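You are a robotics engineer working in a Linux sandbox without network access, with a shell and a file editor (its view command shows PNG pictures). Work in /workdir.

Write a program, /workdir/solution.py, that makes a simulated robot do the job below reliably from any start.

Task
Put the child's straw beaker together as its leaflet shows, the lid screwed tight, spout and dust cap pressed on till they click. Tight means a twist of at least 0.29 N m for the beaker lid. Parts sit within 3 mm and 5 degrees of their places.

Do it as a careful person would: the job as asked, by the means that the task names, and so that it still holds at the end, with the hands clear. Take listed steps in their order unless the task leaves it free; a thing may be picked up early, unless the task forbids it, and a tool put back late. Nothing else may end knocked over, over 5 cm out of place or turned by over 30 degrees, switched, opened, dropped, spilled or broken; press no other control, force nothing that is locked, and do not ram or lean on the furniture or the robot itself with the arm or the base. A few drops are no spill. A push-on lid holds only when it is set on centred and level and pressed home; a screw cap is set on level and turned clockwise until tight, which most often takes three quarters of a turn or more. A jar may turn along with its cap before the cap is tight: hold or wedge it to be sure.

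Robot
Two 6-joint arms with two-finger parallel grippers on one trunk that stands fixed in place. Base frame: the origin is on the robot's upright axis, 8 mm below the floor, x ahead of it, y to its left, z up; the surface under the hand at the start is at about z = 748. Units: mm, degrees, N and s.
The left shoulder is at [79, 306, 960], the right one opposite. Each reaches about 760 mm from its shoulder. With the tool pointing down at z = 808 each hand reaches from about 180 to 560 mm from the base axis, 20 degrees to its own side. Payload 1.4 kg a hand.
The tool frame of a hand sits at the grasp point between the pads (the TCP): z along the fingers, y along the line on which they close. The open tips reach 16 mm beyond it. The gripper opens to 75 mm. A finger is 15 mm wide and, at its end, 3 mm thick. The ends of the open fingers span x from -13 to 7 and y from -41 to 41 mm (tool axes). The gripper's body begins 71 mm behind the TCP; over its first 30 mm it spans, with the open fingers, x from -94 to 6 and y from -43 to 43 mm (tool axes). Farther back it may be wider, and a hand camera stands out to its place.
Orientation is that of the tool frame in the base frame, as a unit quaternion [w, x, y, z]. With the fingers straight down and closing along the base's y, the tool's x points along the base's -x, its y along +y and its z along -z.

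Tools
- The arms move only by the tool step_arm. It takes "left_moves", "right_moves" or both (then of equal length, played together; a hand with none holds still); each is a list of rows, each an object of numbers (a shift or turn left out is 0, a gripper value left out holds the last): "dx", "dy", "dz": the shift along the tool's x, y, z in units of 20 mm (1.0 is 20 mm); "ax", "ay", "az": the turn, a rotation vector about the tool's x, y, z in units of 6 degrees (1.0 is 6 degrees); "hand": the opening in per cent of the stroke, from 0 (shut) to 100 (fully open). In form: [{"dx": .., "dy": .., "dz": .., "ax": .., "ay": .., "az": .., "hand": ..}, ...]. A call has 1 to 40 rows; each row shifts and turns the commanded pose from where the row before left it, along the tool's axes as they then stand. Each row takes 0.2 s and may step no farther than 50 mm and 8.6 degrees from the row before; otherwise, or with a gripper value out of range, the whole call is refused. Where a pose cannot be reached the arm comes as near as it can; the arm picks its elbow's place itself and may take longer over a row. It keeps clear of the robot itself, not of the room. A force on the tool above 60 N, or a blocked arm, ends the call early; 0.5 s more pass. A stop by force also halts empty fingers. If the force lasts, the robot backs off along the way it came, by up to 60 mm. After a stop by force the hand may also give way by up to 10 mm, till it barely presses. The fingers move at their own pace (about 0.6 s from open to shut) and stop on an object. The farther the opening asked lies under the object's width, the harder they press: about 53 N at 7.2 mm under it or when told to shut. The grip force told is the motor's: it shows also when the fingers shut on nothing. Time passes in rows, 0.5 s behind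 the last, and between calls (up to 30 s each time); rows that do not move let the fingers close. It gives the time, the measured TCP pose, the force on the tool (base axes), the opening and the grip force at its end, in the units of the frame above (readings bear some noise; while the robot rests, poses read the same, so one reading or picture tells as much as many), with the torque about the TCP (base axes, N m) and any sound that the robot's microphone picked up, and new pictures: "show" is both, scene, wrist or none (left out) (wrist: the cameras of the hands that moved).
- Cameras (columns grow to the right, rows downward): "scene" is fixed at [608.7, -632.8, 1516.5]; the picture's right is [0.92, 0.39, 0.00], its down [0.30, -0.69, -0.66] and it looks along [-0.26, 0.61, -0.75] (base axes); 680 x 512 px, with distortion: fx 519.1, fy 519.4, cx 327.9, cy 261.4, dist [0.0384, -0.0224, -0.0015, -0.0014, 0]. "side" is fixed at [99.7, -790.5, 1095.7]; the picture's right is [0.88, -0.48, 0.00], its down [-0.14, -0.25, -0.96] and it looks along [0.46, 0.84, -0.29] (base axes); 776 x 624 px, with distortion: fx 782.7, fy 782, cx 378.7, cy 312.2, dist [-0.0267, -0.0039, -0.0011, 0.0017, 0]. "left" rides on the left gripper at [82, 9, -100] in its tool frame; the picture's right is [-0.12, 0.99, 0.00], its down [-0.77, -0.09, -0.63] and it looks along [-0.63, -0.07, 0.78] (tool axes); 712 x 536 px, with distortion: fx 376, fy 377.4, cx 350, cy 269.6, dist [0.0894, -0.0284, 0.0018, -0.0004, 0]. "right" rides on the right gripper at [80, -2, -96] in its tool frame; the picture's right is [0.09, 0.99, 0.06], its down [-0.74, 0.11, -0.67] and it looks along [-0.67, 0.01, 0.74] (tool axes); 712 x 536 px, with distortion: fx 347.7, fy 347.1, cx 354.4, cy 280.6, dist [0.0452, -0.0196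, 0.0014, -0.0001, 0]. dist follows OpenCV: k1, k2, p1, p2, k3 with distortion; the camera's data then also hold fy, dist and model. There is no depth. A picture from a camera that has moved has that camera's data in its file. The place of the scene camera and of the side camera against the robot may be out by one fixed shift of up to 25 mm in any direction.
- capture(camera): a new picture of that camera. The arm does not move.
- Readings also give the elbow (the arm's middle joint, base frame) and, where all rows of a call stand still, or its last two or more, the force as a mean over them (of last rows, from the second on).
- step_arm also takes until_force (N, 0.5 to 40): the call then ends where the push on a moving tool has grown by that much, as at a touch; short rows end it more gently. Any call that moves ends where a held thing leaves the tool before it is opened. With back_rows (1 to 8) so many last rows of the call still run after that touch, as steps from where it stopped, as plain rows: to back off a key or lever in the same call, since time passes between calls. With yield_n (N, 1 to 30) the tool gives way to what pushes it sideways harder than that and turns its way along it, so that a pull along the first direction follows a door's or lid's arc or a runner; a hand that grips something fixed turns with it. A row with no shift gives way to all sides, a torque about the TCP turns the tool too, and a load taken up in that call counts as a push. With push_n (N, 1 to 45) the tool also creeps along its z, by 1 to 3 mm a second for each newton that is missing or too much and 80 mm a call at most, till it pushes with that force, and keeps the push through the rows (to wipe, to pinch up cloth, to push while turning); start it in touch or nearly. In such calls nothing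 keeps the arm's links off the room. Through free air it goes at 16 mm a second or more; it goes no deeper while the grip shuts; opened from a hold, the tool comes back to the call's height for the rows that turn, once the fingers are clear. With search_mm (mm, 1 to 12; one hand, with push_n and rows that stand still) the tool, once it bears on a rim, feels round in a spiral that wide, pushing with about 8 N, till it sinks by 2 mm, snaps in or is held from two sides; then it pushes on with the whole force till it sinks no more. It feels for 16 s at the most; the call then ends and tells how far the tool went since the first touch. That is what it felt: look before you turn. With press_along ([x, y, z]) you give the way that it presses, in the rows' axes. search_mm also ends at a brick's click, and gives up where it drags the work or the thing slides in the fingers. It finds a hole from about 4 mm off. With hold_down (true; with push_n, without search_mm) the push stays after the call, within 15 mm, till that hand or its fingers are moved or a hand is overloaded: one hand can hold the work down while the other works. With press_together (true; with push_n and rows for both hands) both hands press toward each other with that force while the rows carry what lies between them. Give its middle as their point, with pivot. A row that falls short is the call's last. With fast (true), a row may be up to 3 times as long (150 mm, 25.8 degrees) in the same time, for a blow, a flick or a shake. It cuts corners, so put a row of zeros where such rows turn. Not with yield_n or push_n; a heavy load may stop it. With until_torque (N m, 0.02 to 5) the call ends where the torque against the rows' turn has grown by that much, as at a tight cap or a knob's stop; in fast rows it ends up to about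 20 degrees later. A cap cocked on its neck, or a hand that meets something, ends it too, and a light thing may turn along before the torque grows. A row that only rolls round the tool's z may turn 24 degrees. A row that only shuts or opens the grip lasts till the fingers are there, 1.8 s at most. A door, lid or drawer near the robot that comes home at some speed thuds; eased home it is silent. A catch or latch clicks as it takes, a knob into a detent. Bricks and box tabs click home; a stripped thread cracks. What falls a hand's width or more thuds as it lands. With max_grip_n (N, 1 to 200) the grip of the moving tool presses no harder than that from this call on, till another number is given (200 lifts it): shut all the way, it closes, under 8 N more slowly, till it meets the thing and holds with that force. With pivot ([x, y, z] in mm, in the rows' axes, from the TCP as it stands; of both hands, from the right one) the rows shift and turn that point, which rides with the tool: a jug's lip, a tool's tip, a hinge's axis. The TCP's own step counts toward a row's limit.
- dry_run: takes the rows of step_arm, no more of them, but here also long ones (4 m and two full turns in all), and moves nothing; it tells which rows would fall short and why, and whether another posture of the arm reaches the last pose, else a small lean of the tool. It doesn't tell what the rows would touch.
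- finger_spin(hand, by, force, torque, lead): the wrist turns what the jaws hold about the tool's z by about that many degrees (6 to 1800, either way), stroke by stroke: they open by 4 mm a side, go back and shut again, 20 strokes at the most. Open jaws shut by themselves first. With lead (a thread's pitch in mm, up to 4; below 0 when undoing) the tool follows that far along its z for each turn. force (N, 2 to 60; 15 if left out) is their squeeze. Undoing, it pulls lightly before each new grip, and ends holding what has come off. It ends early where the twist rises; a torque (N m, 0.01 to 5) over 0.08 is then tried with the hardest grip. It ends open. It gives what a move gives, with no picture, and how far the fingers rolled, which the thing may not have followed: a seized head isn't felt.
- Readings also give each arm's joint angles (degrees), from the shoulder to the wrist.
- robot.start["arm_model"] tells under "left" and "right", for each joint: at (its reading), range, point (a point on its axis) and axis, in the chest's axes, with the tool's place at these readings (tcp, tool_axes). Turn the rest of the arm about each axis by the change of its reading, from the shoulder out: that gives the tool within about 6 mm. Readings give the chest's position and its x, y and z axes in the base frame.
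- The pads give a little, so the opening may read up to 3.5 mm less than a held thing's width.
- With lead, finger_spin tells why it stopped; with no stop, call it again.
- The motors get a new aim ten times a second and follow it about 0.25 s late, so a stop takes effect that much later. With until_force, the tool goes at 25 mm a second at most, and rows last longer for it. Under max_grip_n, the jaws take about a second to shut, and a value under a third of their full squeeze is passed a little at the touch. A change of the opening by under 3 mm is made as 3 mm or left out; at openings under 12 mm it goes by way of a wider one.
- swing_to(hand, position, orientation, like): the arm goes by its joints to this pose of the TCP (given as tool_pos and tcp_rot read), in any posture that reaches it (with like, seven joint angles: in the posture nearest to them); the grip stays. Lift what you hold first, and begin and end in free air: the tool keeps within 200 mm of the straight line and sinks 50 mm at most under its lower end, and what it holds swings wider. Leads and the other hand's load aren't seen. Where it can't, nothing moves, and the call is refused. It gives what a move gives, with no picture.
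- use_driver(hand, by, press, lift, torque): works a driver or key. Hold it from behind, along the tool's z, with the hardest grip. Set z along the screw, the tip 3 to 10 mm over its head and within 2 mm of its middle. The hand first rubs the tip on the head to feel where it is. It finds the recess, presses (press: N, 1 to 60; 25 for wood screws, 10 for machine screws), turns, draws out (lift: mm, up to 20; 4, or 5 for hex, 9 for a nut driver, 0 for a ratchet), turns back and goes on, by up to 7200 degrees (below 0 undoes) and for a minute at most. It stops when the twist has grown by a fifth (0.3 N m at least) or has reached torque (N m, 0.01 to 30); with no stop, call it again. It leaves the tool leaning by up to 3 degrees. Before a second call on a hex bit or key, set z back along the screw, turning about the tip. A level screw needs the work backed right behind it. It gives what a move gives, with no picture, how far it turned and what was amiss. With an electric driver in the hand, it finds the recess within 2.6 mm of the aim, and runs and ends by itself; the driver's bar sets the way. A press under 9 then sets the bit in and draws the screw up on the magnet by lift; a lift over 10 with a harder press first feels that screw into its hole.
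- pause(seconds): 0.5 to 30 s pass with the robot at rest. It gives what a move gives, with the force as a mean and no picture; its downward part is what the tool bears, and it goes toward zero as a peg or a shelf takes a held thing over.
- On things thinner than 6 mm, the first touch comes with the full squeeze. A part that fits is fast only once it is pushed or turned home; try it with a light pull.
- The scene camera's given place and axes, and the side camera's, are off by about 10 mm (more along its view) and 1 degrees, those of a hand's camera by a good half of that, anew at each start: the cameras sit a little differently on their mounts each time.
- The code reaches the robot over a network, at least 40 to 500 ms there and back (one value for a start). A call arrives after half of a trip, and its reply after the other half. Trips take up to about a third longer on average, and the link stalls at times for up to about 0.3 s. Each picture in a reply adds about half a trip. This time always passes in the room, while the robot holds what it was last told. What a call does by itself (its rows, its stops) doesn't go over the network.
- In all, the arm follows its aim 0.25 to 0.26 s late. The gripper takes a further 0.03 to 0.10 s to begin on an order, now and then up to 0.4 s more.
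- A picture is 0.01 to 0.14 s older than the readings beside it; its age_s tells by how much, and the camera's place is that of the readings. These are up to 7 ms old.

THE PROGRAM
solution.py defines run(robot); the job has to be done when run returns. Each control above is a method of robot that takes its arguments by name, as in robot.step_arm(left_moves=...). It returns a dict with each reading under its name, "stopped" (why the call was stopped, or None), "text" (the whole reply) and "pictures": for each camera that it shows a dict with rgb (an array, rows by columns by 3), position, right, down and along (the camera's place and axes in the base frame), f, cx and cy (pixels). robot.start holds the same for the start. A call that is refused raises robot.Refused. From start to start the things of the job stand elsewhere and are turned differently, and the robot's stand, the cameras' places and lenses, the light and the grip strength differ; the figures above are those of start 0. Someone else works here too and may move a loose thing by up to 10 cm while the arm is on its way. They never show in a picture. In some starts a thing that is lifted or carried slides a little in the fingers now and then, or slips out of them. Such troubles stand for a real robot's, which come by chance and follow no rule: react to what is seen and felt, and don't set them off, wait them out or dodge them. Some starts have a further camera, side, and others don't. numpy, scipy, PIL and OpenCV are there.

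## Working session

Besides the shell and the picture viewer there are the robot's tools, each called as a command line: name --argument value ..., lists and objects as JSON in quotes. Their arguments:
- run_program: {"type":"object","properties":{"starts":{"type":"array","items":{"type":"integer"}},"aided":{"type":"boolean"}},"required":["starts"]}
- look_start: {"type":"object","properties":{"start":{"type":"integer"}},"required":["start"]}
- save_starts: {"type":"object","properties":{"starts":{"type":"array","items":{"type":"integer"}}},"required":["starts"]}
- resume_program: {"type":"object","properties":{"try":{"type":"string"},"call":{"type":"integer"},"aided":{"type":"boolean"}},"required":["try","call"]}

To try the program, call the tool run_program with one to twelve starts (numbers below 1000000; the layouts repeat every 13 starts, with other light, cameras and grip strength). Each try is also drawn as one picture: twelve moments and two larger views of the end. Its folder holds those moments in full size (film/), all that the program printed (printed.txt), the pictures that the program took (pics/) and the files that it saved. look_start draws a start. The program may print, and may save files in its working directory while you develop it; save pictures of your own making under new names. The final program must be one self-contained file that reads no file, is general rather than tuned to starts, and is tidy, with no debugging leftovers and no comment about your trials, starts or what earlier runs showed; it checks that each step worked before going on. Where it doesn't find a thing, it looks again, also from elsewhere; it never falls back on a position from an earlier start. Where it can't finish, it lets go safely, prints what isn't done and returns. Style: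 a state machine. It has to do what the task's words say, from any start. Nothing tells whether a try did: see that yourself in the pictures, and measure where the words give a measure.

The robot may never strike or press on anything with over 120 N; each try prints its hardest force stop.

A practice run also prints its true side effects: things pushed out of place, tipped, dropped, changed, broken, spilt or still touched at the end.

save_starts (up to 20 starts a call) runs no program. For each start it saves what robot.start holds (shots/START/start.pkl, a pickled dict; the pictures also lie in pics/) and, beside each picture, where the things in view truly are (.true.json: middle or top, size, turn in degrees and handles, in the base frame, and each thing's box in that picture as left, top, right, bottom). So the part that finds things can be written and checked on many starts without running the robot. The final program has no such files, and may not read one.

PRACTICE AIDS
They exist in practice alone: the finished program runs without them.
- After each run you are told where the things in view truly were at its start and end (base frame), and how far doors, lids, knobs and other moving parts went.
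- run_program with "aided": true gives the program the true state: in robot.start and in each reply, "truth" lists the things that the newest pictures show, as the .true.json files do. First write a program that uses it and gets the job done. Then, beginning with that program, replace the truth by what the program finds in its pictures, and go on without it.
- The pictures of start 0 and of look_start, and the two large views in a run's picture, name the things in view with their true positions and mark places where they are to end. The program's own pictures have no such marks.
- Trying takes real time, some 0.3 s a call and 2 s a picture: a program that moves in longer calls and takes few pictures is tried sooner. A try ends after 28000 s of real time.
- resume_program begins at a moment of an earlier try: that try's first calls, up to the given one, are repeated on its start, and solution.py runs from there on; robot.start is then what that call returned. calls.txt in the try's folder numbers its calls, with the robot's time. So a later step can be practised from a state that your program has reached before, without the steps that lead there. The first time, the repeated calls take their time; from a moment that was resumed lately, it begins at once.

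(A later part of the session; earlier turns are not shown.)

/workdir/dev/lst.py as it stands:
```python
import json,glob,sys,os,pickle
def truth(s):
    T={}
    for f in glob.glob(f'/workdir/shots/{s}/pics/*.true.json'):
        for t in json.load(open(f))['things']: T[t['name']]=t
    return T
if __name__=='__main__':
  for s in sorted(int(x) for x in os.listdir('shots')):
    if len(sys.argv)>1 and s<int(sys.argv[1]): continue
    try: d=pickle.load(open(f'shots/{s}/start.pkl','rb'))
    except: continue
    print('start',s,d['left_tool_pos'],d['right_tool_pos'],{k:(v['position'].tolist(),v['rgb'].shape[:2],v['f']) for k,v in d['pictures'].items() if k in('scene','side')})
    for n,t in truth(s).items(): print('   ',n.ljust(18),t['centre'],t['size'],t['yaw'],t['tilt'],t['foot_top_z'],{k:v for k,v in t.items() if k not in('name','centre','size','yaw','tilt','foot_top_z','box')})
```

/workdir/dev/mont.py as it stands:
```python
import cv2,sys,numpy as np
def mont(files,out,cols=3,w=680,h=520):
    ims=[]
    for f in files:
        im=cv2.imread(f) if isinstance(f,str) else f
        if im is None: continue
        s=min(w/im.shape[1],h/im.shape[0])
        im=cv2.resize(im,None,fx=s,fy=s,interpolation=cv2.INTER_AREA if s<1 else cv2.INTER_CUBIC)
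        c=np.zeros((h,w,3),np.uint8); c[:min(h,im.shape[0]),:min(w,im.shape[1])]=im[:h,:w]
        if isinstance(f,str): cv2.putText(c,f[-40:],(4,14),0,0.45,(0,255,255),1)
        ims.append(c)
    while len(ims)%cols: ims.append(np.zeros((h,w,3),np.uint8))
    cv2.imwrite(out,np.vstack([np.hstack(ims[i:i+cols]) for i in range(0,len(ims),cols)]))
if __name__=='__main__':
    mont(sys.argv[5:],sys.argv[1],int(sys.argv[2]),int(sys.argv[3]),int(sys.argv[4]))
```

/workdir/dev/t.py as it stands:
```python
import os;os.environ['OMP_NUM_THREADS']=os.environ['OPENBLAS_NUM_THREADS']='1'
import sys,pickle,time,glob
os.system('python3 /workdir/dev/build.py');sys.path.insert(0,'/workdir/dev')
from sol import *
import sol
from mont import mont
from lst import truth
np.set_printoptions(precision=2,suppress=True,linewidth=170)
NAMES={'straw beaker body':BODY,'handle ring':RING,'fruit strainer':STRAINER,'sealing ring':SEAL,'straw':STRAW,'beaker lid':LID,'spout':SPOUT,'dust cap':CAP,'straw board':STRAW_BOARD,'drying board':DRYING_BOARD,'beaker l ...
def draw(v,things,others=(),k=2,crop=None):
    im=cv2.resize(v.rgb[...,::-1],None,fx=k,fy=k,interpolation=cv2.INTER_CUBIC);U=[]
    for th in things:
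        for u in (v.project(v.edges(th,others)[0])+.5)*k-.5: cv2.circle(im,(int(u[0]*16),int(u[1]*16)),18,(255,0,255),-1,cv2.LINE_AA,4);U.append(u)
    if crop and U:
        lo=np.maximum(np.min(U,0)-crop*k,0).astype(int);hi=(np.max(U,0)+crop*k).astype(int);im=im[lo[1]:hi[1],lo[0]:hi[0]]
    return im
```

```bash
cd /workdir && cat src/g_job.py
```

```text
# ------------------------------------------------------------------------------------------------
# The job
# ------------------------------------------------------------------------------------------------

HOVER = 8.0          # how far over its entry a part is lined up
LIFT = 25.0          # how far a thing is lifted before it is carried
FIRM = 60.0          # N: the hardest grip
PUSHES = (12, 20, 28, 36, 44, 50)  # N: tried in turn on a push fit
TIGHT = 0.55         # N m as read: the 0.29 asked, and ample allowance for the joints' friction
TWIST = 100 * DEG    # a stroke of tightening
SETBACKS = 6         # so many are borne for each part
HEADINGS = turn(Z, np.arange(0, 360, 15) * DEG)
FOOT = shift(16 * Z) @ turn(Y, -140 * DEG) @ DOWN @ shift(-PAD)  # the grasp on the beaker's foot
# The left hand's poses for looking over the table: x, y, z, heading, lean, sway and opening.
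LOOKOUTS = ((290, 400, 1000, 0, -10, 0, 75), (270, 230, 1000, 0, -15, 0, 0),
            (330, 150, 1020, -35, 5, 0, 0), (420, 170, 980, -10, 10, 25, 75),
            (450, 300, 1000, 0, 15, 0, 0), (420, 420, 990, -60, 0, -15, 0),
            (380, 200, 1000, 50, 0, 10, 37), (330, 330, 1050, 0, 10, 0, 0))


class State(enum.Enum):
    SURVEY = enum.auto()    # look over the table and find everything
    CHOOSE = enum.auto()    # take the leaflet's next step and plan for it
    PICK = enum.auto()
    PUT_DOWN = enum.auto()  # put what is held on the table, nearer or another way round
    SET_ON = enum.auto()    # put what is held on the beaker
    CHECK = enum.auto()     # see that the part sits in its place
    SCREW = enum.auto()
    TIGHTEN = enum.auto()
    PRESS = enum.auto()
    RECOVER = enum.auto()   # after a setback: draw back, to look again
    LEAVE = enum.auto()     # let go, clear the hands and tell what isn't done
    END = enum.auto()


FASTENINGS = {LID: (State.SCREW, State.TIGHTEN), SPOUT: (State.PRESS,), CAP: (State.PRESS,)}


class Job:
    """The state machine. Each state is a method that gives the next state.

    pending lists the states that the part last set on still needs to be fast.
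    """

    def __init__(self, robot):
        self.arms = [Arm(robot, name) for name in SIDES]
        self.world = World(robot, self.arms)
        self.body = self.world.body
        self.plan = self.work_spot = None
        self.pending = []
        self.setbacks = Counter()

    @property
    def loose(self):
        """The parts that aren't on the beaker yet, in the leaflet's order."""
        return [part for part in self.world.parts[1:] if part not in self.body.load]

    @property
    def holder(self):
        return next((arm for arm in self.arms if arm.held), None)

    def travel(self, arm, joints):
        for stop in Planner(self.world, arm).route(joints):
            arm.travel(stop)

    def go_home(self, arm):
        if np.abs(self.world.home(arm) - arm.joints).max() > 8 * DEG:
            self.travel(arm, self.world.home(arm))
        if not arm.held and arm.opening < STROKE - 3:
            arm.open()

    def sight(self, arm, thing, reach=(12, 12, 3)):
        """Makes sure with a hand's camera of where a thing is, and gives the view."""
        view = self.world.view(arm.name)
        if not self.world.track(thing, [view], reach):
            raise Setback(f"the {thing.model.name} isn't seen where it should be")
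        return view

    def sight_held(self, arm):
        view = self.world.view(arm.name)
        if not self.world.track_held(arm, view):
            raise Setback(f"the {arm.held.model.name} isn't seen in the fingers")
        return view

    def approach(self, arm, thing, grasp):
        """Brings the open hand before a grasp on a thing, with the other hand out of the way."""
        self.go_home(self.world.partner(arm))
        arm.open()
        self.travel(arm, arm.calibration.joints(thing.pose @ grasp @ BACK))
        self.sight(arm, thing)

    # SURVEY ---------------------------------------------------------------------------------------

    def survey(self):
        world, views = self.world, []
        if not world.boards:
            for arm in self.arms:
                world.find_bracket(arm)
                arm.travel(world.home(arm))
        for arm in self.arms:
            views += [world.view(arm.name)] if arm.held else self.look_around(arm)
        views += world.fixed_views()
        if world.boards:
            world.register(views)
        elif not world.calibrate(views):
            raise Setback("the boards aren't seen")
        things = [t for t in [self.body] + self.loose if t not in [arm.held for arm in self.arms]]
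        if self.body in world.find_all(things, views):
            raise Setback("the beaker isn't found")
        if self.body in things:
            self.take_stock(world.best_views(views, self.body.middle, []))
        return State.CHOOSE

    def look_around(self, arm):
        """Views from high over the table; after each setback they are taken from other places."""
        count, views = sum(self.setbacks.values()), []
        aside = circle(5)[count % 5] * 30 * (count > 0)
        for x, y, z, heading, lean, sway, opening in LOOKOUTS:
            tool = (shift(aside + [x, y * arm.side, z]) @ turn(Z, heading * arm.side * DEG)
                    @ turn(Y, -lean * DEG) @ turn(X, -sway * arm.side * DEG) @ DOWN)
            arm.travel(arm.calibration.joints(tool).clip(JOINT_LOW, JOINT_HIGH))
            arm.open(opening)
            views.append(self.world.view(arm.name))
        arm.travel(self.world.home(arm))
        arm.open()
        return views

    def take_stock(self, views):
        """Sees which parts are on the beaker: some may have come off, or the next fallen on."""
        world, load = self.world, self.body.load
        while load and world.quality(load[-1], views) < FAINT:
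            world.find(self.unload(), views)
        part = self.plan and self.plan.thing
        if part in self.loose[:1] and (part.pose is None or world.altitude(part) > 12):
            if world.find_on_beaker(part, views) < FAINT:
                part.pose = None
            elif self.is_seated(part):
                self.accept(part)

    def accept(self, part):
        self.body.load.append(part)
        part.carrier = self.body
        self.pending = list(FASTENINGS.get(part.model, ()))

    def unload(self):
        part, self.pending = self.body.load.pop(), []
        part.carrier = None
        return part

    # CHOOSE ---------------------------------------------------------------------------------------

    def choose(self):
        body = self.body
        if self.holder:
            return self.carry_on(self.holder)
        if tilt(body.pose) > 20 * DEG:
            self.plan = self.plan_move(body, self.work_places())
        elif not self.loose and not self.pending:
            return State.LEAVE
        elif self.is_astray():
            self.plan = self.plan_move(body, self.work_places())
        elif self.pending:
            return self.pending[0]
        elif self.loose[0].pose is None:
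            raise Setback(f"the {self.loose[0].model.name} isn't found")
        else:
            self.plan = self.plan_fitting(self.loose[0]) or self.plan_staging(self.loose[0])
        if not self.plan:
            raise Setback("the next part can't be reached")
        return State.PICK

    def is_astray(self):
        """Whether the beaker stands off the place where it is worked on, and can be taken there."""
        if self.work_spot is None:
            self.work_places()
        distance = norm(self.work_spot - self.body.pose[:3, 3])
        return distance > (60 if self.body.load else 25) and State.SCREW not in self.pending

    def carry_on(self, arm):
        """Plans for a thing as it sits in the fingers, and gives the state that puts it."""
        if arm.held is self.body:
            self.plan = self.plan_move(self.body, self.work_places())
        else:
            self.plan = self.plan_fitting(arm.held)
            if self.plan:
                return State.SET_ON
            self.plan = self.plan_staging(arm.held)
        if not self.plan:
            raise Setback(f"the {arm.held.model.name} can't be put down as it is held")
        return State.PUT_DOWN

    def handy_spot(self, thing, radius):
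        """A free place that is within both arms' reach, and well within one's."""
        spots, room = self.world.free_spots(thing, radius)
        near, far = np.sort([norm((spots - arm.calibration.root[:3, 3])[:, :2], axis=1)
                             for arm in self.arms], 0)
        costs = 3 * np.maximum(near, 410) + far - 3 * np.minimum(room, 110) + 8 * spots[:, 2]
        return spots[(costs + 30 * np.maximum(radius + 30 - room, 0)).argmin()]

    def work_places(self):
        self.work_spot = self.handy_spot(self.body, 40)
        return shift(self.work_spot) @ HEADINGS

    def plan_move(self, thing, places, lift=LIFT):
        """The best way for either arm to get a thing to one of the places, or None."""
        world, holder = self.world, self.holder
        plans = [Planner(world, arm, [thing], world.home(world.partner(arm))).move(thing, places, lift)
                 for arm in ([holder] if holder and holder.held is thing else self.arms)]
        return min(filter(None, plans), key=lambda plan: plan.cost, default=None)

    def plan_fitting(self, part):
        places = self.world.seat(part, part.model.drop) @ HEADINGS
        return self.plan_move(part, places, self.body.points[:, 2].max() + 20 - places[0, 2, 3])

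    def plan_staging(self, part):
        """The best way to put a part down so that it can be fitted from there, or None."""
        world, plans = self.world, []
        spot = self.handy_spot(part, part.radius + 10) - Z * world.table.height
        for lean in part.model.rests:
            spins = HEADINGS[::12] if part.model is RING and lean % 180 else HEADINGS
            for pose in shift(spot) @ world.resting_poses(part, lean)[::3 if lean % 180 else 99]:
                first = None if lean == 0 and part.model is STRAW else self.plan_move(part, pose @ spins)
                second = first and self.plan_fitting(Thing(part.model, part.table, pose))
                if second:
                    plans.append((first.cost + 2 * second.cost, len(plans), first))
            if plans:
                return min(plans)[2]
        return None

    # PICK and PUT_DOWN ----------------------------------------------------------------------------

    def pick(self):
        self.take(self.plan, self.plan.thing.model.squeeze)
        return self.carry_on(self.plan.arm)

    def take(self, plan, squeeze):
        arm, thing = plan.arm, plan.thing
        self.approach(arm, thing, plan.grasp)
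        arm.open(plan.opening)
        arm.reach(thing.pose @ plan.grasp, (1.8, 1.2))
        TRACE("grasp", offset(inv(thing.pose @ plan.grasp) @ arm.tool, np.eye(4)))
        arm.close(squeeze, plan.width)
        arm.hold(thing)
        arm.grip = shift(-Y * (arm.grip @ plan.grasp)[1, 3]) @ arm.grip
        arm.clicked = False
        for step in Planner(self.world, arm).way_up(LIFT):
            arm.glide(shift(step) @ arm.tool)
        self.sight_held(arm)

    def put_down(self):
        plan, arm = self.plan, self.plan.arm
        tool = plan.place @ inv(arm.grip)
        self.go_home(self.world.partner(arm))
        self.travel(arm, arm.calibration.joints(shift(plan.lift * Z) @ tool))
        if self.world.track_held(arm, self.world.view(arm.name)):
            tool = arm.aligned(plan.place)
        arm.glide(shift(-2 * Z) @ tool, 3)
        arm.let_go(plan.opening)
        plan.thing.move(shift(-self.world.altitude(plan.thing) * Z) @ plan.thing.pose)
        self.sight(arm, plan.thing)
        return State.CHOOSE

    # SET_ON and CHECK -----------------------------------------------------------------------------

    def set_on(self):
        world, plan, arm, part = self.world, self.plan, self.plan.arm, self.plan.thing
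        entry = part.model.entry * part.scale
        tool = shift(plan.lift * Z) @ plan.place @ inv(arm.grip)
        above, watcher = arm.calibration.joints(tool), world.partner(arm)
        sight = (tool @ arm.calibration.mount)[:3, 3] - self.body.middle
        heights = np.linspace(50, max(130, entry + 50), 5)
        mouth = place(self.body.pose, grid(span(25, 25), span(25, 25), heights))
        self.travel(watcher, Planner(world, watcher, partner_joints=above).lookout(
            mouth, [part, self.body] + self.body.load, sight))
        self.travel(arm, above)
        self.measure()
        for attempt in range(6):
            self.hover(entry)
            if self.enter(entry):
                break
            arm.dip(-HOVER)
            self.measure()
        else:
            raise Setback(f"the {part.model.name} doesn't go on")
        tool = arm.aligned(world.seat(part, part.model.drop))
        if arm.tool[2, 3] > tool[2, 3] + 3:
            arm.glide(tool, 3)
        arm.let_go(plan.opening)
        return State.CHECK

    def measure(self):
        """Looks with both hands' cameras; gives where the held part's foot is from the beaker's."""
        world, arm, part = self.world, self.plan.arm, self.plan.thing
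        views = [self.sight_held(arm), world.view(world.partner(arm).name)]
        world.track(self.body, views[:1])
        world.align(views[1])
        if min(world.compare(part, views)) < FOUND:
            raise Setback("the beaker isn't seen where it should be")
        arm.hold(part)
        relative = inv(self.body.pose) @ part.pose
        TRACE("relative", relative[:3, 3] - Z * part.model.entry * part.scale, relative[:2, 2] / DEG)
        return relative[:3, 3]

    def hover(self, entry):
        """Brings the held part to where a dip takes it through its entry."""
        arm, play = self.plan.arm, self.plan.thing.model.play
        for correction in range(6):
            tool = arm.aligned(self.body.pose @ shift(entry * Z))
            joints = arm.calibration.joints(tool, arm.sense)
            joints = joints + SHOULDER * HOVER / arm.tip(joints)[1][2]
            miss = arm.miss(joints)
            TRACE("miss", miss)
            if correction and (miss < (play, 3.5)).all():
                break
            if norm(miss) > 5:
                arm.glide(arm.calibration.tool(joints))
            arm.settle(joints, (0.7 * play, 2.5))
            self.measure()

    def enter(self, entry):
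        """Dips the held part; gives whether it has gone past its entry."""
        foot = (inv(self.body.pose) @ self.plan.thing.pose)[:3, 3]
        for attempt in range(2):
            self.plan.arm.dip(foot[2] - entry + 5)
            foot = self.measure()
            if norm(foot[:2]) > 3:
                break
            if foot[2] < entry - 2:
                return True
        return False

    def check(self):
        world, arm, part = self.world, self.plan.arm, self.plan.thing
        views = [world.view(arm.name), world.view(world.partner(arm).name)]
        world.track(self.body, views[:1])
        world.align(views[1])
        world.find_on_beaker(part, views)
        if min(world.compare(part, views)) < FAINT or not self.is_seated(part):
            raise Setback(f"the {part.model.name} doesn't sit in its place")
        self.accept(part)
        return State.CHOOSE

    def is_seated(self, part, fastened=False):
        """Whether a part is on the axis, level and as far down as it should be by now."""
        relative, point = inv(self.world.seat(part)) @ part.pose, part.grips[0].height * Z
        error = place(relative, point[None])[0] - point
        TRACE("seated", error, relative[:2, 2] / DEG)
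        proud = 8 if part.model in FASTENINGS and not fastened else 2.2
        return norm(error[:2]) < 2.5 and error[2] < proud and tilt(relative) < 4.5 * DEG

    def is_home(self, arm, part):
        """Looks at a part that has been screwed or pressed on; gives whether it is right down."""
        view = self.sight(arm, self.body)
        self.body.load.remove(part)
        part.carrier = None
        self.world.find_on_beaker(part, [view])
        self.world.compare(part, [view])
        home = self.is_seated(part, fastened=True)
        if home:
            part.move(self.world.seat(part))
        self.body.load.append(part)
        part.carrier = self.body
        return home

    # SCREW, TIGHTEN and PRESS ---------------------------------------------------------------------

    def over(self, height, rolls=(0.0,)):
        """The arm that best holds its tool upright over the beaker, rolling; and the first grasp."""
        grasps = turn(Z, np.arange(0, 360, 5) * DEG) @ shift(height * Z) @ DOWN @ shift(-PAD)
        options = []
        for arm in self.arms:
            joints = arm.calibration.joints(self.body.pose @ grasps[:, None] @ [BACK, *turn(Z, rolls)])
            costs = (strain(joints) + np.abs(joints[..., 2] - np.pi / 2)).max(1)
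            options.append((costs.min(), arm, grasps[costs.argmin()]))
        cost, arm, grasp = min(options, key=lambda option: option[0])
        if np.isinf(cost):
            raise Setback("the beaker stands too far away")
        return arm, grasp

    def screw(self):
        """Turns the lid down its thread, pressing the beaker on the table so that it stays."""
        body, lid = self.body, self.body.load[-1]
        height, width, *_ = body.grips[0]
        arm, grasp = self.over(height + 2, np.linspace(0, np.pi, 7))
        self.approach(arm, body, grasp)
        tool = body.pose @ grasp
        for stroke in range(8):
            tool = shift((body.pose @ grasp - tool)[:3, 3]) @ tool
            arm.reach(tool, (1.5, 2))
            arm.close(FIRM, width)
            arm.press(25)
            arm.roll(tool, np.pi, 6 * DEG, 25)
            arm.press(0)
            arm.release()
            arm.roll(arm.tool, -np.pi, 8 * DEG)
            if self.is_home(arm, lid) and stroke >= 2:
                break
        else:
            self.unload()
            raise Setback("the lid doesn't go down its thread")
        arm.glide(arm.tool @ BACK)
        self.pending.remove(State.SCREW)
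        return State.CHOOSE

    def tighten(self):
        """On the table the beaker turns along, so it is lifted and the other hand holds it."""
        world, body = self.world, self.body
        height, width, *_ = body.grips[0]
        arm, grasp = self.over(height)
        helper = world.partner(arm)
        self.take(Move(0.0, arm, body, grasp, width), FIRM)
        posture, foothold = self.meeting(arm, helper)
        self.travel(arm, posture)
        self.sight_held(arm)
        self.travel(helper, helper.calibration.joints(body.pose @ foothold @ BACK))
        self.sight(helper, body, (12, 12, 12))
        helper.reach(body.pose @ foothold, (2, 2))
        helper.close(FIRM, width)
        for stroke in range(8):
            if self.twist(arm):
                break
            helper.hold(body)
            arm.release()
            arm.roll(arm.tool, -TWIST, 8 * DEG)
            arm.close(FIRM, width)
            arm.hold(body)
            helper.held = None
        else:
            raise Setback("the lid doesn't get tight")
        self.pending.remove(State.TIGHTEN)
        arm.press(0)
        helper.let_go()
        self.go_home(helper)
        self.sight_held(arm)
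        return State.CHOOSE

    def meeting(self, arm, helper):
        """Where an arm can hold the beaker aslant by its lid while the helper takes its foot.

        Gives the arm's posture, and the helper's grasp.
        """
        world = self.world
        options = grid(span(60, 60) + 420, span(100, 50), world.table.height + span(45, 30) + 125,
                       (span(20, 20) - 90 * helper.side) * DEG, np.array([60, 70, 80]) * DEG)
        beakers = shift(options[:, :3]) @ turn(Z, options[:, 3]) @ turn(Y, options[:, 4])
        beakers = (beakers[:, None] @ HEADINGS)[:, :, None]
        holds = arm.calibration.joints(beakers @ inv(arm.grip) @ turn(Z, [0, TWIST / 2, TWIST]))
        helps = helper.calibration.joints(beakers @ FOOT @ [np.eye(4), BACK])
        costs = [(strain(joints) + 5 * np.abs(joints[..., 3:]).sum(-1)).max(-1)
                 for joints in (holds, helps)]
        first, second = [cost.argmin(1) for cost in costs]
        planners = [Planner(world, a, [self.body], world.home(world.partner(a)))
                    for a in (arm, helper)]

        def surcharge(i):
            rooms = [planners[0].room(joints, STROKE, True) for joints in holds[i, first[i]]]
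            rooms += [planners[1].room(joints, STROKE) for joints in helps[i, second[i]]]
            return crowding(min(rooms), 15, 35)

        _, i = cheapest(costs[0].min(1) + costs[1].min(1) + options[:, 2] / 5, surcharge, 400)
        if i is None:
            raise Setback("the hands can't meet")
        return holds[i, first[i], 0], inv(HEADINGS[first[i]]) @ HEADINGS[second[i]] @ FOOT

    @staticmethod
    def twist(arm):
        """Turns the lid by one stroke, a little at a time. Gives whether it has become tight."""
        tool, twists = arm.tool, [0.0]
        for angle in np.arange(6 * DEG, TWIST, 6 * DEG):
            arm.follow(arm.calibration.joints(tool @ turn(Z, [angle - 3 * DEG, angle])))
            twists.append(-arm.moment @ arm.tool[:3, 2])
            if np.mean(twists[-2:]) > TIGHT:
                break
        TRACE("twists", np.round(twists, 2).tolist())
        return np.mean(twists[-2:]) > TIGHT

    def press(self):
        """Presses the last part down with the fingertips, harder and harder until it clicks."""
        body, part = self.body, self.body.load[-1]
        button = body.local(part.pose[:3, 3])[2] + part.model.button
        clicked = self.plan.thing is part and self.plan.arm.clicked
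        arm, grasp = self.over(button * part.scale + 12)
        self.approach(arm, body, grasp)
        arm.reach(body.pose @ grasp, (1, 2))
        arm.close(FIRM)
        arm.clicked = False
        for push in PUSHES:
            arm.press(push)
            TRACE("push", push, arm.force, (inv(part.pose) @ arm.tool)[:3, 3], arm.opening)
            if arm.clicked:
                break
        arm.press(0)
        arm.let_go()
        if not (self.is_home(arm, part) and (clicked or arm.clicked)):
            self.unload()
            raise Setback(f"the {part.model.name} doesn't click home")
        self.pending.remove(State.PRESS)
        return State.CHOOSE

    # RECOVER and LEAVE ----------------------------------------------------------------------------

    def after_setback(self, state):
        """The state that follows one that has failed."""
        self.setbacks[len(self.body.load)] += 1
        if state is State.LEAVE:
            return State.END
        return State.LEAVE if max(self.setbacks.values()) > SETBACKS else State.RECOVER

    def recover(self):
        for arm in self.arms:
            arm.press(0)
            if arm.opening < 3:
                arm.held = None
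        for arm in sorted(self.arms, key=lambda arm: bool(arm.held)):
            self.draw_back(arm)
        for arm in sorted(self.arms, key=lambda arm: bool(arm.held)):
            self.go_home(arm)
        if self.holder:
            self.world.track_held(self.holder, self.world.view(self.holder.name))
        return State.SURVEY

    def draw_back(self, arm):
        """Takes a hand out from among the things, or lifts what it holds clear of the beaker."""
        if not arm.held:
            if Planner.hand_gap(arm.tool, arm.opening, self.world.points) < 20:
                arm.let_go(0)
        elif arm.held is not self.body and norm((arm.held.middle - self.body.middle)[:2]) < 40:
            rise = self.body.points[:, 2].max() + 20 - arm.held.points[:, 2].min()
            arm.glide(shift(max(rise, 0) * Z) @ arm.tool)

    def leave(self):
        if self.holder:
            self.recover()
        if self.holder:
            self.lay_down(self.holder)
        self.recover()
        return State.END

    def lay_down(self, arm):
        """Puts what is held on a free place, whichever way up it is."""
        thing = arm.held
        spot = self.handy_spot(thing, thing.radius + 10)
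        foot = np.r_[thing.middle[:2], thing.points[:, 2].min()]
        self.plan = self.plan_move(thing, shift(spot) @ HEADINGS @ shift(-foot) @ thing.pose)
        if self.plan:
            with suppress(Setback):
                self.put_down()

    def undone(self):
        words = {State.SCREW: "screwed down", State.TIGHTEN: "tight", State.PRESS: "pressed home"}
        return ([f"the {self.body.load[-1].model.name} isn't {words[state]}" for state in self.pending]
                + [f"the {part.model.name} isn't fitted" for part in self.loose])


def run(robot):
    job, state = Job(robot), State.SURVEY
    while state is not State.END:
        try:
            state = getattr(job, state.name.lower())()
        except (Setback, robot.Refused) as setback:
            print(f"{state.name}: {setback}")
            state = job.after_setback(state)
    print("Not done: " + "; ".join(job.undone()) if job.undone() else "The beaker is put together.")
```

```bash
cd /workdir && cat dev/h.py dev/lg.py dev/tr.sh dev/ed.py dev/build.py; cat dev/cfg.json cfg.json 2>/dev/null; ls; ls runs 2>/dev/null | tail -20
```

```text
# ---- development harness ----
import pickle, os, json, sys, time as _t
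np.set_printoptions(precision=1, suppress=True, linewidth=170)
CFG = json.load(open('/workdir/dev/cfg.json'))
class Proxy:
    def __init__(s, robot): s.r = robot; s.start = robot.start; s.Refused = robot.Refused; s.n = 0; s.t = 0; s.log = open('log.pkl', 'wb'); s.keep('start', {}, robot.start)
    def keep(s, k, kw, r):
        q = dict(r); q['pictures'] = {c: {a: b for a, b in p.items() if a != 'rgb'} for c, p in (r.get('pictures') or {}).items()}
        pickle.dump((s.n, k, kw, q), s.log); s.log.flush(); s.last = r
    def __getattr__(s, k):
        if k.startswith('__'): raise AttributeError(k)
        def f(**kw):
            s.n += 1; r = getattr(s.r, k)(**kw); s.t = r.get('time', s.t); s.keep(k, kw, r)
            x = {a: b for a, b in r.items() if not a.startswith(('left_', 'right_', 'chest', 'left joints', 'right joints')) and a not in ('time', 'text', 'pictures', 'truth', 'taken') and b is not None}
            x.pop('stopped', 0)
            if x: print('   !', s.n, str(x)[:260])
            return r
        return f
def _draw(v, things, others, k=2):
    im = cv2.resize(v.rgb[..., ::-1], None, fx=k, fy=k, interpolation=cv2.INTER_CUBIC); U = []
    for th in things:
        for u in (v.project(v.edges(th, others)[0]) + .5) * k - .5: cv2.circle(im, (int(u[0] * 16), int(u[1] * 16)), 16, (255, 0, 255), -1, cv2.LINE_AA, 4); U.append(u)
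    if U:
        lo = np.maximum(np.min(U, 0) - 40 * k, 0).astype(int); hi = (np.max(U, 0) + 40 * k).astype(int); im = im[lo[1]:hi[1], lo[0]:hi[0]]
    return im
NT = [0]
def TRACE(kind, *a):
    if kind == 'found': return print('    found', a[0].model.name, round(a[1], 2), None if a[2] is None else (a[2][:3, 3], round(tilt(a[2]) / DEG)))
    if kind in ('track', 'compare'):
        th, views, merit = a[:3]; NT[0] += 1; w = JOB.world
        for i, v in enumerate(views):
            cv2.imwrite(f't{PX.n:03d}_{kind[0]}{th.model.name.split()[-1][:3]}{i}.jpg', _draw(v, [th] + th.load + ([w.body] + w.body.load) * (kind == 'compare'), w.things))
        if not CFG.get('quiet') or np.min(merit) < .6: print(f'     {PX.n} {kind} {th.model.name}', ' '.join(f'{m:.2f}' for m in np.ravel(merit)), offset(th.pose, a[3]) / leeway(1, 1) if kind == 'track' else '')
    else: print(f'    {PX.n} {kind}', *[x / leeway(1, 1) if np.shape(x) == (6,) else round(x, 2) if isinstance(x, float) else x for x in a])
class Pk(pickle.Pickler):
    def persistent_id(s, o):
        if isinstance(o, Proxy): return 'PX'
        if isinstance(o, (Model, type)):
            for k, v in globals().items():
                if v is o: return k
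class Un(pickle.Unpickler):
    def persistent_load(s, k): return globals()[k]
def tru(*names):
    r = PX.capture(camera='scene'); T = {t['name']: t for t in r.get('truth', [])}
    return '; '.join(f"{k.split()[-1]} {t['centre']} {t['yaw']} {t['tilt']}" + ''.join(f' {a}={b}' for a, b in t.items() if a not in ('name', 'centre', 'yaw', 'tilt', 'size', 'box', 'foot_top_z')) for n in names for k, t in T.items() if k.endswith(n))
def begin(robot):
    global PX, JOB
    PX = Proxy(robot)
    if CFG.get('from'):
        JOB, name, PX.n = Un(open(CFG['from'], 'rb')).load()
        PX.n = CFG.get('n', PX.n); return State[CFG.get('state', name)]
    JOB = Job(PX); return State.SURVEY
def note(state):
    with open(f'ck{PX.n:03d}_{state.name}.pk', 'wb') as f: Pk(f).dump((JOB, state.name, PX.n))
    p = JOB.plan
    print(f'== {PX.n} t={PX.t:.0f} cpu={_t.process_time():.0f} {state.name}', *((p.thing.model.name, p.arm.name, f'cost {p.cost:.0f} pitch {tilt(p.grasp @ DOWN) / DEG:.0f} open {p.opening:.0f}', (p.arm.calibration.joints(p.thing.pose @ p.grasp) / DEG).round()) if state is State.PICK else ()))
def run(robot):
    state = begin(robot)
    if CFG.get('exp'): return exec(open(CFG['exp']).read(), globals())
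    loop(state)
def loop(state):
    for i in range(CFG.get('states', 999)):
        note(state)
        if state is State.END: break
        if len(JOB.body.load) >= CFG.get('load', 99): break
        try: state = getattr(JOB, state.name.lower())()
        except (Setback, PX.Refused) as e:
            say(f'SETBACK {PX.n} {state.name} ({len(JOB.body.load)}): {e}'[:200]); state = JOB.after_setback(state)
            if sum(JOB.setbacks.values()) > CFG.get('setbacks', 99): break
    else: note(state)
    say('END', PX.n, f'cpu={_t.process_time():.0f}', JOB.undone()[:1])
import builtins
def print(*a, **k):
    with open('trace.txt', 'a') as f: builtins.print(*a, file=f)
def say(*a): print(*a); builtins.print(*a)
from t import *
def log(d):
    d=glob.glob(f'/workdir/runs/{d}*')[0];f=open(d+'/log.pkl','rb');L={}
    while True:
        try: n,k,kw,r=pickle.load(f)
        except EOFError: break
        L[n]=(k,kw,r)
    return L
def pose(r,n): return shift(r[n+'_tool_pos'])@turn(Rotation.from_quat(np.roll(r[n+'_tcp_rot'],-1)).as_rotvec())
def joints(r,n): return solve_joints(inv(shift([60,300*SIDES[n],960]))@pose(r,n))
class Un(pickle.Unpickler):
    def persistent_load(s,k): return None if k=='PX' else getattr(sol,k)
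def ck(d,n):
    return Un(open(sorted(glob.glob(f'/workdir/runs/{d}*/ck{n:03d}_*'),key=os.path.getmtime)[-1],'rb')).load()[0]
def cmds(L):
    C={n:pose(L[min(L)][2],n) for n in SIDES};O={}
    for i,(k,kw,r) in L.items():
        for n in SIDES:
            for row in kw.get(n+'_moves',[]):
                v=np.array([row.get(x,0) for x in ROW_KEYS])*ROW_UNITS;C[n]=C[n]@shift(v[:3])@turn(v[3:])
        O[i]=dict(C)
    return O
import json
def picture(d,L,n):
    """the picture dict (with rgb) of capture call n"""
    k,kw,r=L[n];c=kw['camera'];p=dict(r['pictures'][c]);d=glob.glob(f'/workdir/runs/{d}*')[0]
    caps=[i for i in L if L[i][0]=='capture'];F=sorted(glob.glob(d+'/pics/*.png'),key=lambda f:int(os.path.basename(f).split('_')[0]))
    f=F[len(F)-len(caps)+caps.index(n)];assert f.endswith(c+'.png');p['rgb']=cv2.imread(f)[...,::-1].copy();p['file']=f;return p
def view(j,d,L,n):
    class R:
        def capture(s,camera): return {'pictures':{camera:picture(d,L,n)}}
    for a in j.arms:
        m=max([i for i in L if i<n and (a.name+'_moves' in L[i][1] or L[i][0]=='start')]);a.read(L[m][2])
    j.world.robot=R();return j.world.view(L[n][1]['camera'])
def tru(L,n,name):
    return [(t['centre'],t['yaw'],t['tilt']) for t in L[n][2].get('truth',[]) if t['name'].endswith(name)]
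#!/bin/bash
# tr.sh run from to : compact trace
f=$(ls -d /workdir/runs/$1*|head -1)/trace.txt
awk -v a=${2:-0} -v b=${3:-99999} '{for(i=1;i<=2;i++) if($i ~ /^[0-9]+$/){n=$i;break}} n>=a && n<=b' $f | grep -Ev "${4:-track.* 0\.[6-9][0-9] \[|compare.* 0\.[6-9][0-9] 0\.[6-9][0-9]| miss |CHOOSE$}" | sed -E 's/ +/ /g; s/\[ /[/g; s/t=[0-9]+ cpu=[0-9]+ //; s/relative/rel/; s/array//; s/beaker //' | cut -c1-170 | awk '/^==|^SETB/{printf "\n"} {printf "%s;", $0} END{print ""}'
import glob
def _p(p): return glob.glob(f'/workdir/src/{p}_*.py')[0] if len(p)==1 else p
def sub(path,*pairs):
    path=_p(path);s=open(path).read()
    for a,b in zip(pairs[::2],pairs[1::2]):
        assert s.count(a)==1,(path,a,s.count(a))
        s=s.replace(a,b)
    open(path,'w').write(s)
def cut(path,a,b,new):
    path=_p(path);s=open(path).read();i=s.index(a);j=s.index(b,i+1) if b else len(s)
    open(path,'w').write(s[:i]+new+s[j:])
import glob,sys
s=''.join(open(f).read() for f in sorted(glob.glob('/workdir/src/*.py')))
open('/workdir/dev/sol.py','w').write(s)
if len(sys.argv)>1:
    open('/workdir/solution.py','w').write(s+''.join(open(f).read() for f in sys.argv[1:] if f!='final'))
{"setbacks":2}
dev
pics
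runs
shots
solution.py
src
start0
v
008_start0
008_start11
009_start11
010_start11
011_start11
012_start11
013_start11
014_start11
015_start11
016_start11
017_start11
018_start11
019_start11
020_start11
021_start11
022_start11
023_start0
023_start3
023_start4
023_start7
```

```bash
cd /workdir; nproc; free -g
```

```text
2
               total        used        free      shared  buff/cache   available
Mem:               3           0           3           0           0           3
Swap:              0           0           0
```

```bash
cd /workdir && for s in 0 3; do echo "--- $s"; dev/tr.sh 023_start$s | cut -c1-1500; done
```

```text
--- 0

== 0 SURVEY; found body 0.83 (([474.9, -130.6, 750.6]), 0); found handle ring 0.76 (([659.3, 186.2, 753.5]), 5); found sealing ring 0.83 (([473.1, 98.5, 766.8]), 1); found lid 0.76 (([543.9, -372.4, 758.6]), 0); found spout 0.82 (([351.6, -338.5, 770.5]), 90); found dust cap 0.61 (([274.6, -330. , 751. ]), 0); found fruit strainer 0.73 (([487.6, 271.8, 759. ]), 1); found straw 0.76 (([496.3, -409. , 758.5]), 0);
== 58 PICK body right cost 2 pitch 0 open 74 [23. 53. 59. 65. 2. 3.]; 64 grasp [0.8 -0.1 1. 0.1 0.4 0. ]; 65 width 45.8 47.72;
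== 67 PUT_DOWN;
== 75 PICK handle ring left cost 32 pitch 40 open 75 [-12. 66. 46. 34. 1. 7.]; 83 grasp [-0.6 0.3 -0.2 0. -0.2 0.3]; 84 width 59.5 59.99; 86 track handle ring 0.56 [-1.7 0.5 0.5 -0.1 0.5 0.7];
== 86 SET_ON; 91 compare handle ring 0.57 0.79 ; 91 rel [-0.5 0.5 65.4] [-0.1 -0.1]; 97 track handle ring 0.56 [-0.7 0.6 0.1 0.1 0.1 0. ]; 98 rel [0.9 -2. 7.2] [-0.2 1. ]; 100 track handle ring 0.57 [-0.4 -0. 0.2 -0.3 0.1 -0.1]; 101 rel [-0.7 0.9 -6.4] [0.7 -0.2];
== 106 CHECK; 108 seated [-0.3 0.5 0.4] [0. -0.1];
== 108 PICK fruit strainer left cost 14 pitch 20 open 73 [-4. 36. 96. 31. 3. -1.]; 116 grasp [0.3 -1.6 -0.6 0.3 -0.2 -0.2]; 117 width 46.1 46.94;
== 119 SET_ON; 124 rel [-0.9 2.6 18.1] [0.2 -0.2]; 129 rel [0.6 -1.9 6.7] [-0.5 1. ]; 132 rel [-0.1 -0.1 -4.2] [-0.1 0.1];
== 137 CHECK; 139 seated [0.1 -0.7 0.3] [0.7 -0.5];
== 139 PICK sealing ring left cost 15 pitch 20 open 73 [-27. 47. 84. 36. 13. -33.]; 149 grasp [-0.9 -0.3 -0.9 0.1 -0.1 -0.2]; 150 width 46.7 47.13;
== 152 SET_ON; 157 rel [-0.1 0.5 25.9] [-0.1 -0.2]; 161 rel [1. -0.5 8. ] [-0.5 0.5]; 164 rel [0.6 0.2 -0.2] [0.8 -1.8]; 167 rel [1.2 -0.8 0. ] [0.7 -1.6]; 170 rel [2.7 -2.5 9.9] [-0.1 -0.5]; 174 rel [0.8 -1. 7.9] [-0.5 0.7]; 177 rel [-0.5 0.8 -3.2] [0.4 -0.4];
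== 181 CHECK; 183 seated [-0.3 0.6 0.3] [0.4 -0.2];
== 183 PICK lid right cost 14 pitch 0 open 75 [-9. 70. 41. 66. 1. 7.]; ! 185 {'left hand out of reach, approached as far as the arm can': 'row 3 (row 3: joint 4 at its end (1 is at the shoulder); short by 5.0 mm and 2.0 degrees)'};
SETBACK 185 PICK (3): the left arm stopped: out of reach;
== 185 RECOVER;
== 189 SURVEY; ! 214 {'left hand out of reach, approached as far as the arm can': 'row 4 (row 4: joint 4 at its end (1 is at the shoulder); short by 9.0 mm and 1.0 degrees)'};
SETBACK 214 SURVEY (3): the left arm stopped: out of reach;
== 214 RECOVER;
== 217 SURVEY; ! 242 {'left hand out of reach, approached as far as the arm can': 'row 4 (row 4: joint 4 at its end (1 is at the shoulder); short by 7.0 mm and 2.0 degrees)'};
SETBACK 242 SURVEY (3): the left arm stopped: out of reach;END 242 cpu=141 ["the lid isn't fitted"];
--- 3

== 0 SURVEY; found body 0.76 (([491.2, -78.5, 737.2]), 0); found handle ring 0.72 (([589.4, 252.3, 743.4]), 0); found sealing ring 0.82 (([436. , 140.3, 752.9]), 3); found lid 0.75 (([347.6, -267.3, 744.7]), 1); found spout 0.69 (([614.4, -272.8, 747.6]), 88); found dust cap 0.58 (([580. , -305.6, 743.9]), 0); found fruit strainer 0.77 (([494.6, 343.3, 756.1]), 85); found straw 0.66 (([535.6, -360.6, 744.3]), 0);
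== 58 PICK body right cost 3 pitch 10 open 73 [26. 57. 54. 62. 4. -6.]; 69 grasp [-0.1 0.8 1. -0.1 0.1 0.1]; 70 width 45.9 46.87;
== 72 PUT_DOWN;
== 80 PICK handle ring left cost 11 pitch 20 open 75 [-5. 55. 64. 39. 1. -1.]; 90 grasp [-1.5 0.8 0.1 0. -0. -0.1]; 91 width 57.5 58.92;
== 93 SET_ON; 99 rel [-0.6 5.1 66.7] [0.4 0.1]; 103 rel [0.8 -0.6 7.7] [-0.5 0.1]; 108 compare handle ring 0.59 0.72 ; 108 rel [2.5 -1.7 6.8] [-0.9 0.5]; 117 rel [1.7 -1.9 6.3] [-0.5 0.6]; 120 rel [-0.4 1.4 -2.8] [0.9 -2.2];
== 125 CHECK; 127 seated [-0.8 0.3 1.3] [-0.2 0.7];
== 127 PICK fruit strainer left cost 56 pitch 70 open 72 [22. 64. 61. 60. -15. -50.]; ! 129 {'right hand out of reach, approached as far as the arm can': 'row 3 (row 3: joint 4 at its end (1 is at the shoulder); short by 3.0 mm and 1.0 degrees)'};
SETBACK 129 PICK (1): the right arm stopped: out of reach;
== 129 RECOVER;
== 137 SURVEY; ! 188 {'right hand out of reach, approached as far as the arm can': 'row 5 (row 5: joint 4 at its end (1 is at the shoulder); short by 11.0 mm and 1.0 degrees)'};
SETBACK 188 SURVEY (1): the right arm stopped: out of reach;
== 188 RECOVER; ! 193 {'right hand out of reach, approached as far as the arm can': 'row 2 (row 2: joint 4 at its end (1 is at the shoulder); short by 4.0 mm and 1.0 degrees)'};
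SETBACK 193 RECOVER (1): the right arm stopped: out of reach;END 193 cpu=104 ["the fruit strainer isn't fitted"];
```

```bash
cd /workdir && for s in 4 7; do echo "--- $s"; dev/tr.sh 023_start$s | cut -c1-1800; done; cat dev/t.py; ls dev
```

```text
--- 4

== 0 SURVEY; found body 0.85 (([515.2, -121.1, 742.8]), 0); found handle ring 0.74 (([713.6, 143.1, 749.2]), 0); found sealing ring 0.85 (([530.3, 87.5, 758.4]), 2); found lid 0.83 (([556.3, -371.2, 750.3]), 1); found spout 0.82 (([484.1, -372. , 767.1]), 110); found dust cap 0.63 (([352.5, -312.2, 750.3]), 1); found fruit strainer 0.75 (([638.3, 197.2, 750.1]), 1); found straw 0.79 (([470.4, -436.1, 750.2]), 0);
== 58 PICK body right cost 3 pitch 0 open 72 [17. 55. 57. 66. -1. 84.]; 65 grasp [-0.3 1.4 0.1 0.1 0. -0.1]; 66 width 44.5 45.73;
== 68 PUT_DOWN;
== 77 PICK handle ring left cost 96 pitch 40 open 34 [-8. 69. 49. 22. 7. -95.]; 88 grasp [1.5 -1.5 -0.2 -0.1 0.1 -0.1]; 89 width 7.4 8.03;
== 91 SET_ON; 97 rel [5.3 1.9 62.6] [0.1 -0.2]; 106 rel [-2.5 -0.4 9.3] [0.1 0.2]; 110 rel [-1.8 -1.8 7.4] [0.4 0.6]; 113 rel [0.1 0.7 -3. ] [0.1 0.1];
== 118 CHECK; 120 seated [0.3 0.7 0.8] [-0.3 0.4];
== 120 PICK fruit strainer left cost 22 pitch 30 open 71 [-10. 66. 46. 39. 0. -3.]; 131 grasp [0.3 -0.8 -1.1 -0. 0. -0.3]; 132 width 43.5 44.99;
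== 134 SET_ON; 140 rel [4.3 4.4 12.5] [-1.3 -0.7]; 144 rel [-1.1 -2.9 7.4] [0.5 0.6]; 147 rel [-1.4 -0. 5.8] [0.5 0.4]; 150 rel [0.6 1.2 -4.6] [-0.6 -0.1];
== 155 CHECK; 157 seated [1.5 1.3 0.4] [0.4 -0.5];
== 157 PICK sealing ring left cost 25 pitch 30 open 71 [-25. 51. 81. 21. 8. -18.]; 168 grasp [0.6 -0.6 -0.3 0.2 0.1 0.1]; 169 width 44.8 45.17;
== 171 SET_ON; 177 rel [1.4 2. 27.7] [0.1 -0.2]; 186 rel [-1.4 -1.3 7.9] [0.4 0.5]; 189 rel [0.1 0. 0.8] [-0.4 -0.2]; 192 rel [-0.5 -0.4 0.4] [-0.3 -0.2]; 195 rel [-2. -1.8 7.2] [0.4 0.4]; 198 rel [-2. -0. 6.5] [0.4 0.3]; 203 rel [0.2 -2. 8.5] [0.7 0.5]; 214 rel [-1.3 -1.7 10.1] [0.7 0.4]; 217 rel [-0.3 -1. 0.4] [0.5 0.7]; 220 rel [-1. -1.8 0.6] [0.7 0.9]; 223 rel [-3.6 -3.7 10. ] [2.1 1.7]; 237 rel [0.3 0.2 7.8] [0.4 0.7]; 245 rel [-2.6 -0. 8.9] [0.7 0.5]; 253 rel [-1.1 -1.7 8.5] [0.9 0.4]; 256 rel [-0.3 -1.4 1.1] [0.7 1. ]; 259 rel [-0.7 -1.9 0.2] [0.8 1.2]; 262 rel [-2.1 -3.2 6.8] [1.5 1.8]; 276 rel [-0.1 -2.2 7.8] [0.7 0.5]; 283 rel [-1.8 -1. 7.6] [0.8 0.7]; 286 rel [-0.6 -0.3 0.6] [0.1 0. ]; 289 rel [-1.2 -1. 0.3] [0.1 0.1]; 292 rel [-1.9 -2. 5.2] [0.5 0.6]; 297 rel [-1.8 0.7 6.9] [0.3 0.3]; 300 rel [-0.9 -1.4 8.3] [0.6 0.8]; 303 rel [-0.6 -1.1 0.3] [0.4 0.4]; 306 rel [-1.7 -2.3 0.3] [0.4 0.5]; 309 rel [-2.1 -3. 9.3] [1.1 1.4]; 323 rel [-0.5 -1.9 7.6] [0.4 0.3]; 329 rel [-1.7 -0.9 11.3] [0.5 0.7]; 332 rel [-0.8 0.1 0.4] [0. 0.2]; 335 rel [-1.4 -0.3 0.5] [0.2 0.3]; 338 rel [-2. -1.2 7.6] [0.6 0.9];
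SETBACK 338 SET_ON (2): the sealing ring doesn't go on;
== 338 RECOVER;
== 346 SURVEY; found body 0.52 (([425.1, -122. , 743. ]), 1); found lid 0.82 (([556.1, -370.5, 750.7]), 0); found spout 0.81 (([484.1, -371.4, 767.4]), 109); found dust cap 0.62 (([352.8, -312. , 750.6]), 1); found straw 0.78 (([470.5, -435.2, 750.6]), 0);
== 375 SET_ON;
--- 7

== 0 SURVEY; found body 0.83 (([473.3, 116.4, 744.6]), 0); found handle ring 0.35 None; found sealing ring 0.81 (([379.3, 288.6, 760.7]), 0); found lid 0.82 (([593.7, -43. , 752.3]), 0); found spout 0.85 (([505. , -126.1, 764.2]), 91); found dust cap 0.67 (([493. , -249.9, 751.4]), 0); found fruit strainer 0.68 (([448.2, 456.1, 752.3]), 1); found straw 0.77 (([566. , -188. , 752.3]), 0);
== 58 PICK body left cost 3 pitch 0 open 74 [-29. 48. 68. 66. -1. 72.]; 65 grasp [0.7 -0.3 -0.2 0.2 0.2 -0.1]; 66 width 46.5 47.92;
== 68 PUT_DOWN;
SETBACK 76 CHOOSE (0): the handle ring isn't found;
== 76 RECOVER;
== 81 SURVEY; ! 106 {'left hand out of reach, approached as far as the arm can': 'row 6 (row 6: joint 4 at its end (1 is at the shoulder); short by 5.0 mm and 1.0 degrees)'};
SETBACK 106 SURVEY (0): the left arm stopped: out of reach;
== 106 RECOVER;
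== 109 SURVEY; ! 134 {'left hand out of reach, approached as far as the arm can': 'row 5 (row 5: joint 4 at its end (1 is at the shoulder); short by 10.0 mm and 2.0 degrees)'};
SETBACK 134 SURVEY (0): the left arm stopped: out of reach;END 134 cpu=87 ["the handle ring isn't fitted"];
import os;os.environ['OMP_NUM_THREADS']=os.environ['OPENBLAS_NUM_THREADS']='1'
import sys,pickle,time,glob
os.system('python3 /workdir/dev/build.py');sys.path.insert(0,'/workdir/dev')
from sol import *
import sol
from mont import mont
from lst import truth
np.set_printoptions(precision=2,suppress=True,linewidth=170)
NAMES={'straw beaker body':BODY,'handle ring':RING,'fruit strainer':STRAINER,'sealing ring':SEAL,'straw':STRAW,'beaker lid':LID,'spout':SPOUT,'dust cap':CAP,'straw board':STRAW_BOARD,'drying board':DRYING_BOARD,'beaker leaflet':LEAFLET}
def draw(v,things,others=(),k=2,crop=None):
    im=cv2.resize(v.rgb[...,::-1],None,fx=k,fy=k,interpolation=cv2.INTER_CUBIC);U=[]
    for th in things:
        for u in (v.project(v.edges(th,others)[0])+.5)*k-.5: cv2.circle(im,(int(u[0]*16),int(u[1]*16)),18,(255,0,255),-1,cv2.LINE_AA,4);U.append(u)
    if crop and U:
        lo=np.maximum(np.min(U,0)-crop*k,0).astype(int);hi=(np.max(U,0)+crop*k).astype(int);im=im[lo[1]:hi[1],lo[0]:hi[0]]
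    return im
003_start0.pk
003_start0.poses
004_start3.pk
004_start3.poses
004_start7.pk
004_start7.poses
004_start9.pk
004_start9.poses
a1.py
a2.py
a3.py
a4.py
a5.py
a6.py
a7.py
a8.py
a9.py
ba.py
build.py
cfg.json
col.py
conv.py
crops.py
e1.py
e2.py
e3.py
e4.py
ed.py
eng.py
exp.py
f1.py
f2.py
h.py
kin.pk
kin.py
lg.py
lst.py
mont.py
mounts.pk
old.py
pl.py
plot.py
shape.pk
sol.py
sv.py
t.py
tr.sh
w0.pk
w11.pk
w12.pk
w14.pk
w2.pk
w3.pk
w4.pk
w5.pk
w6.pk
w7.pk
w8.pk
w9.pk
x.py
```

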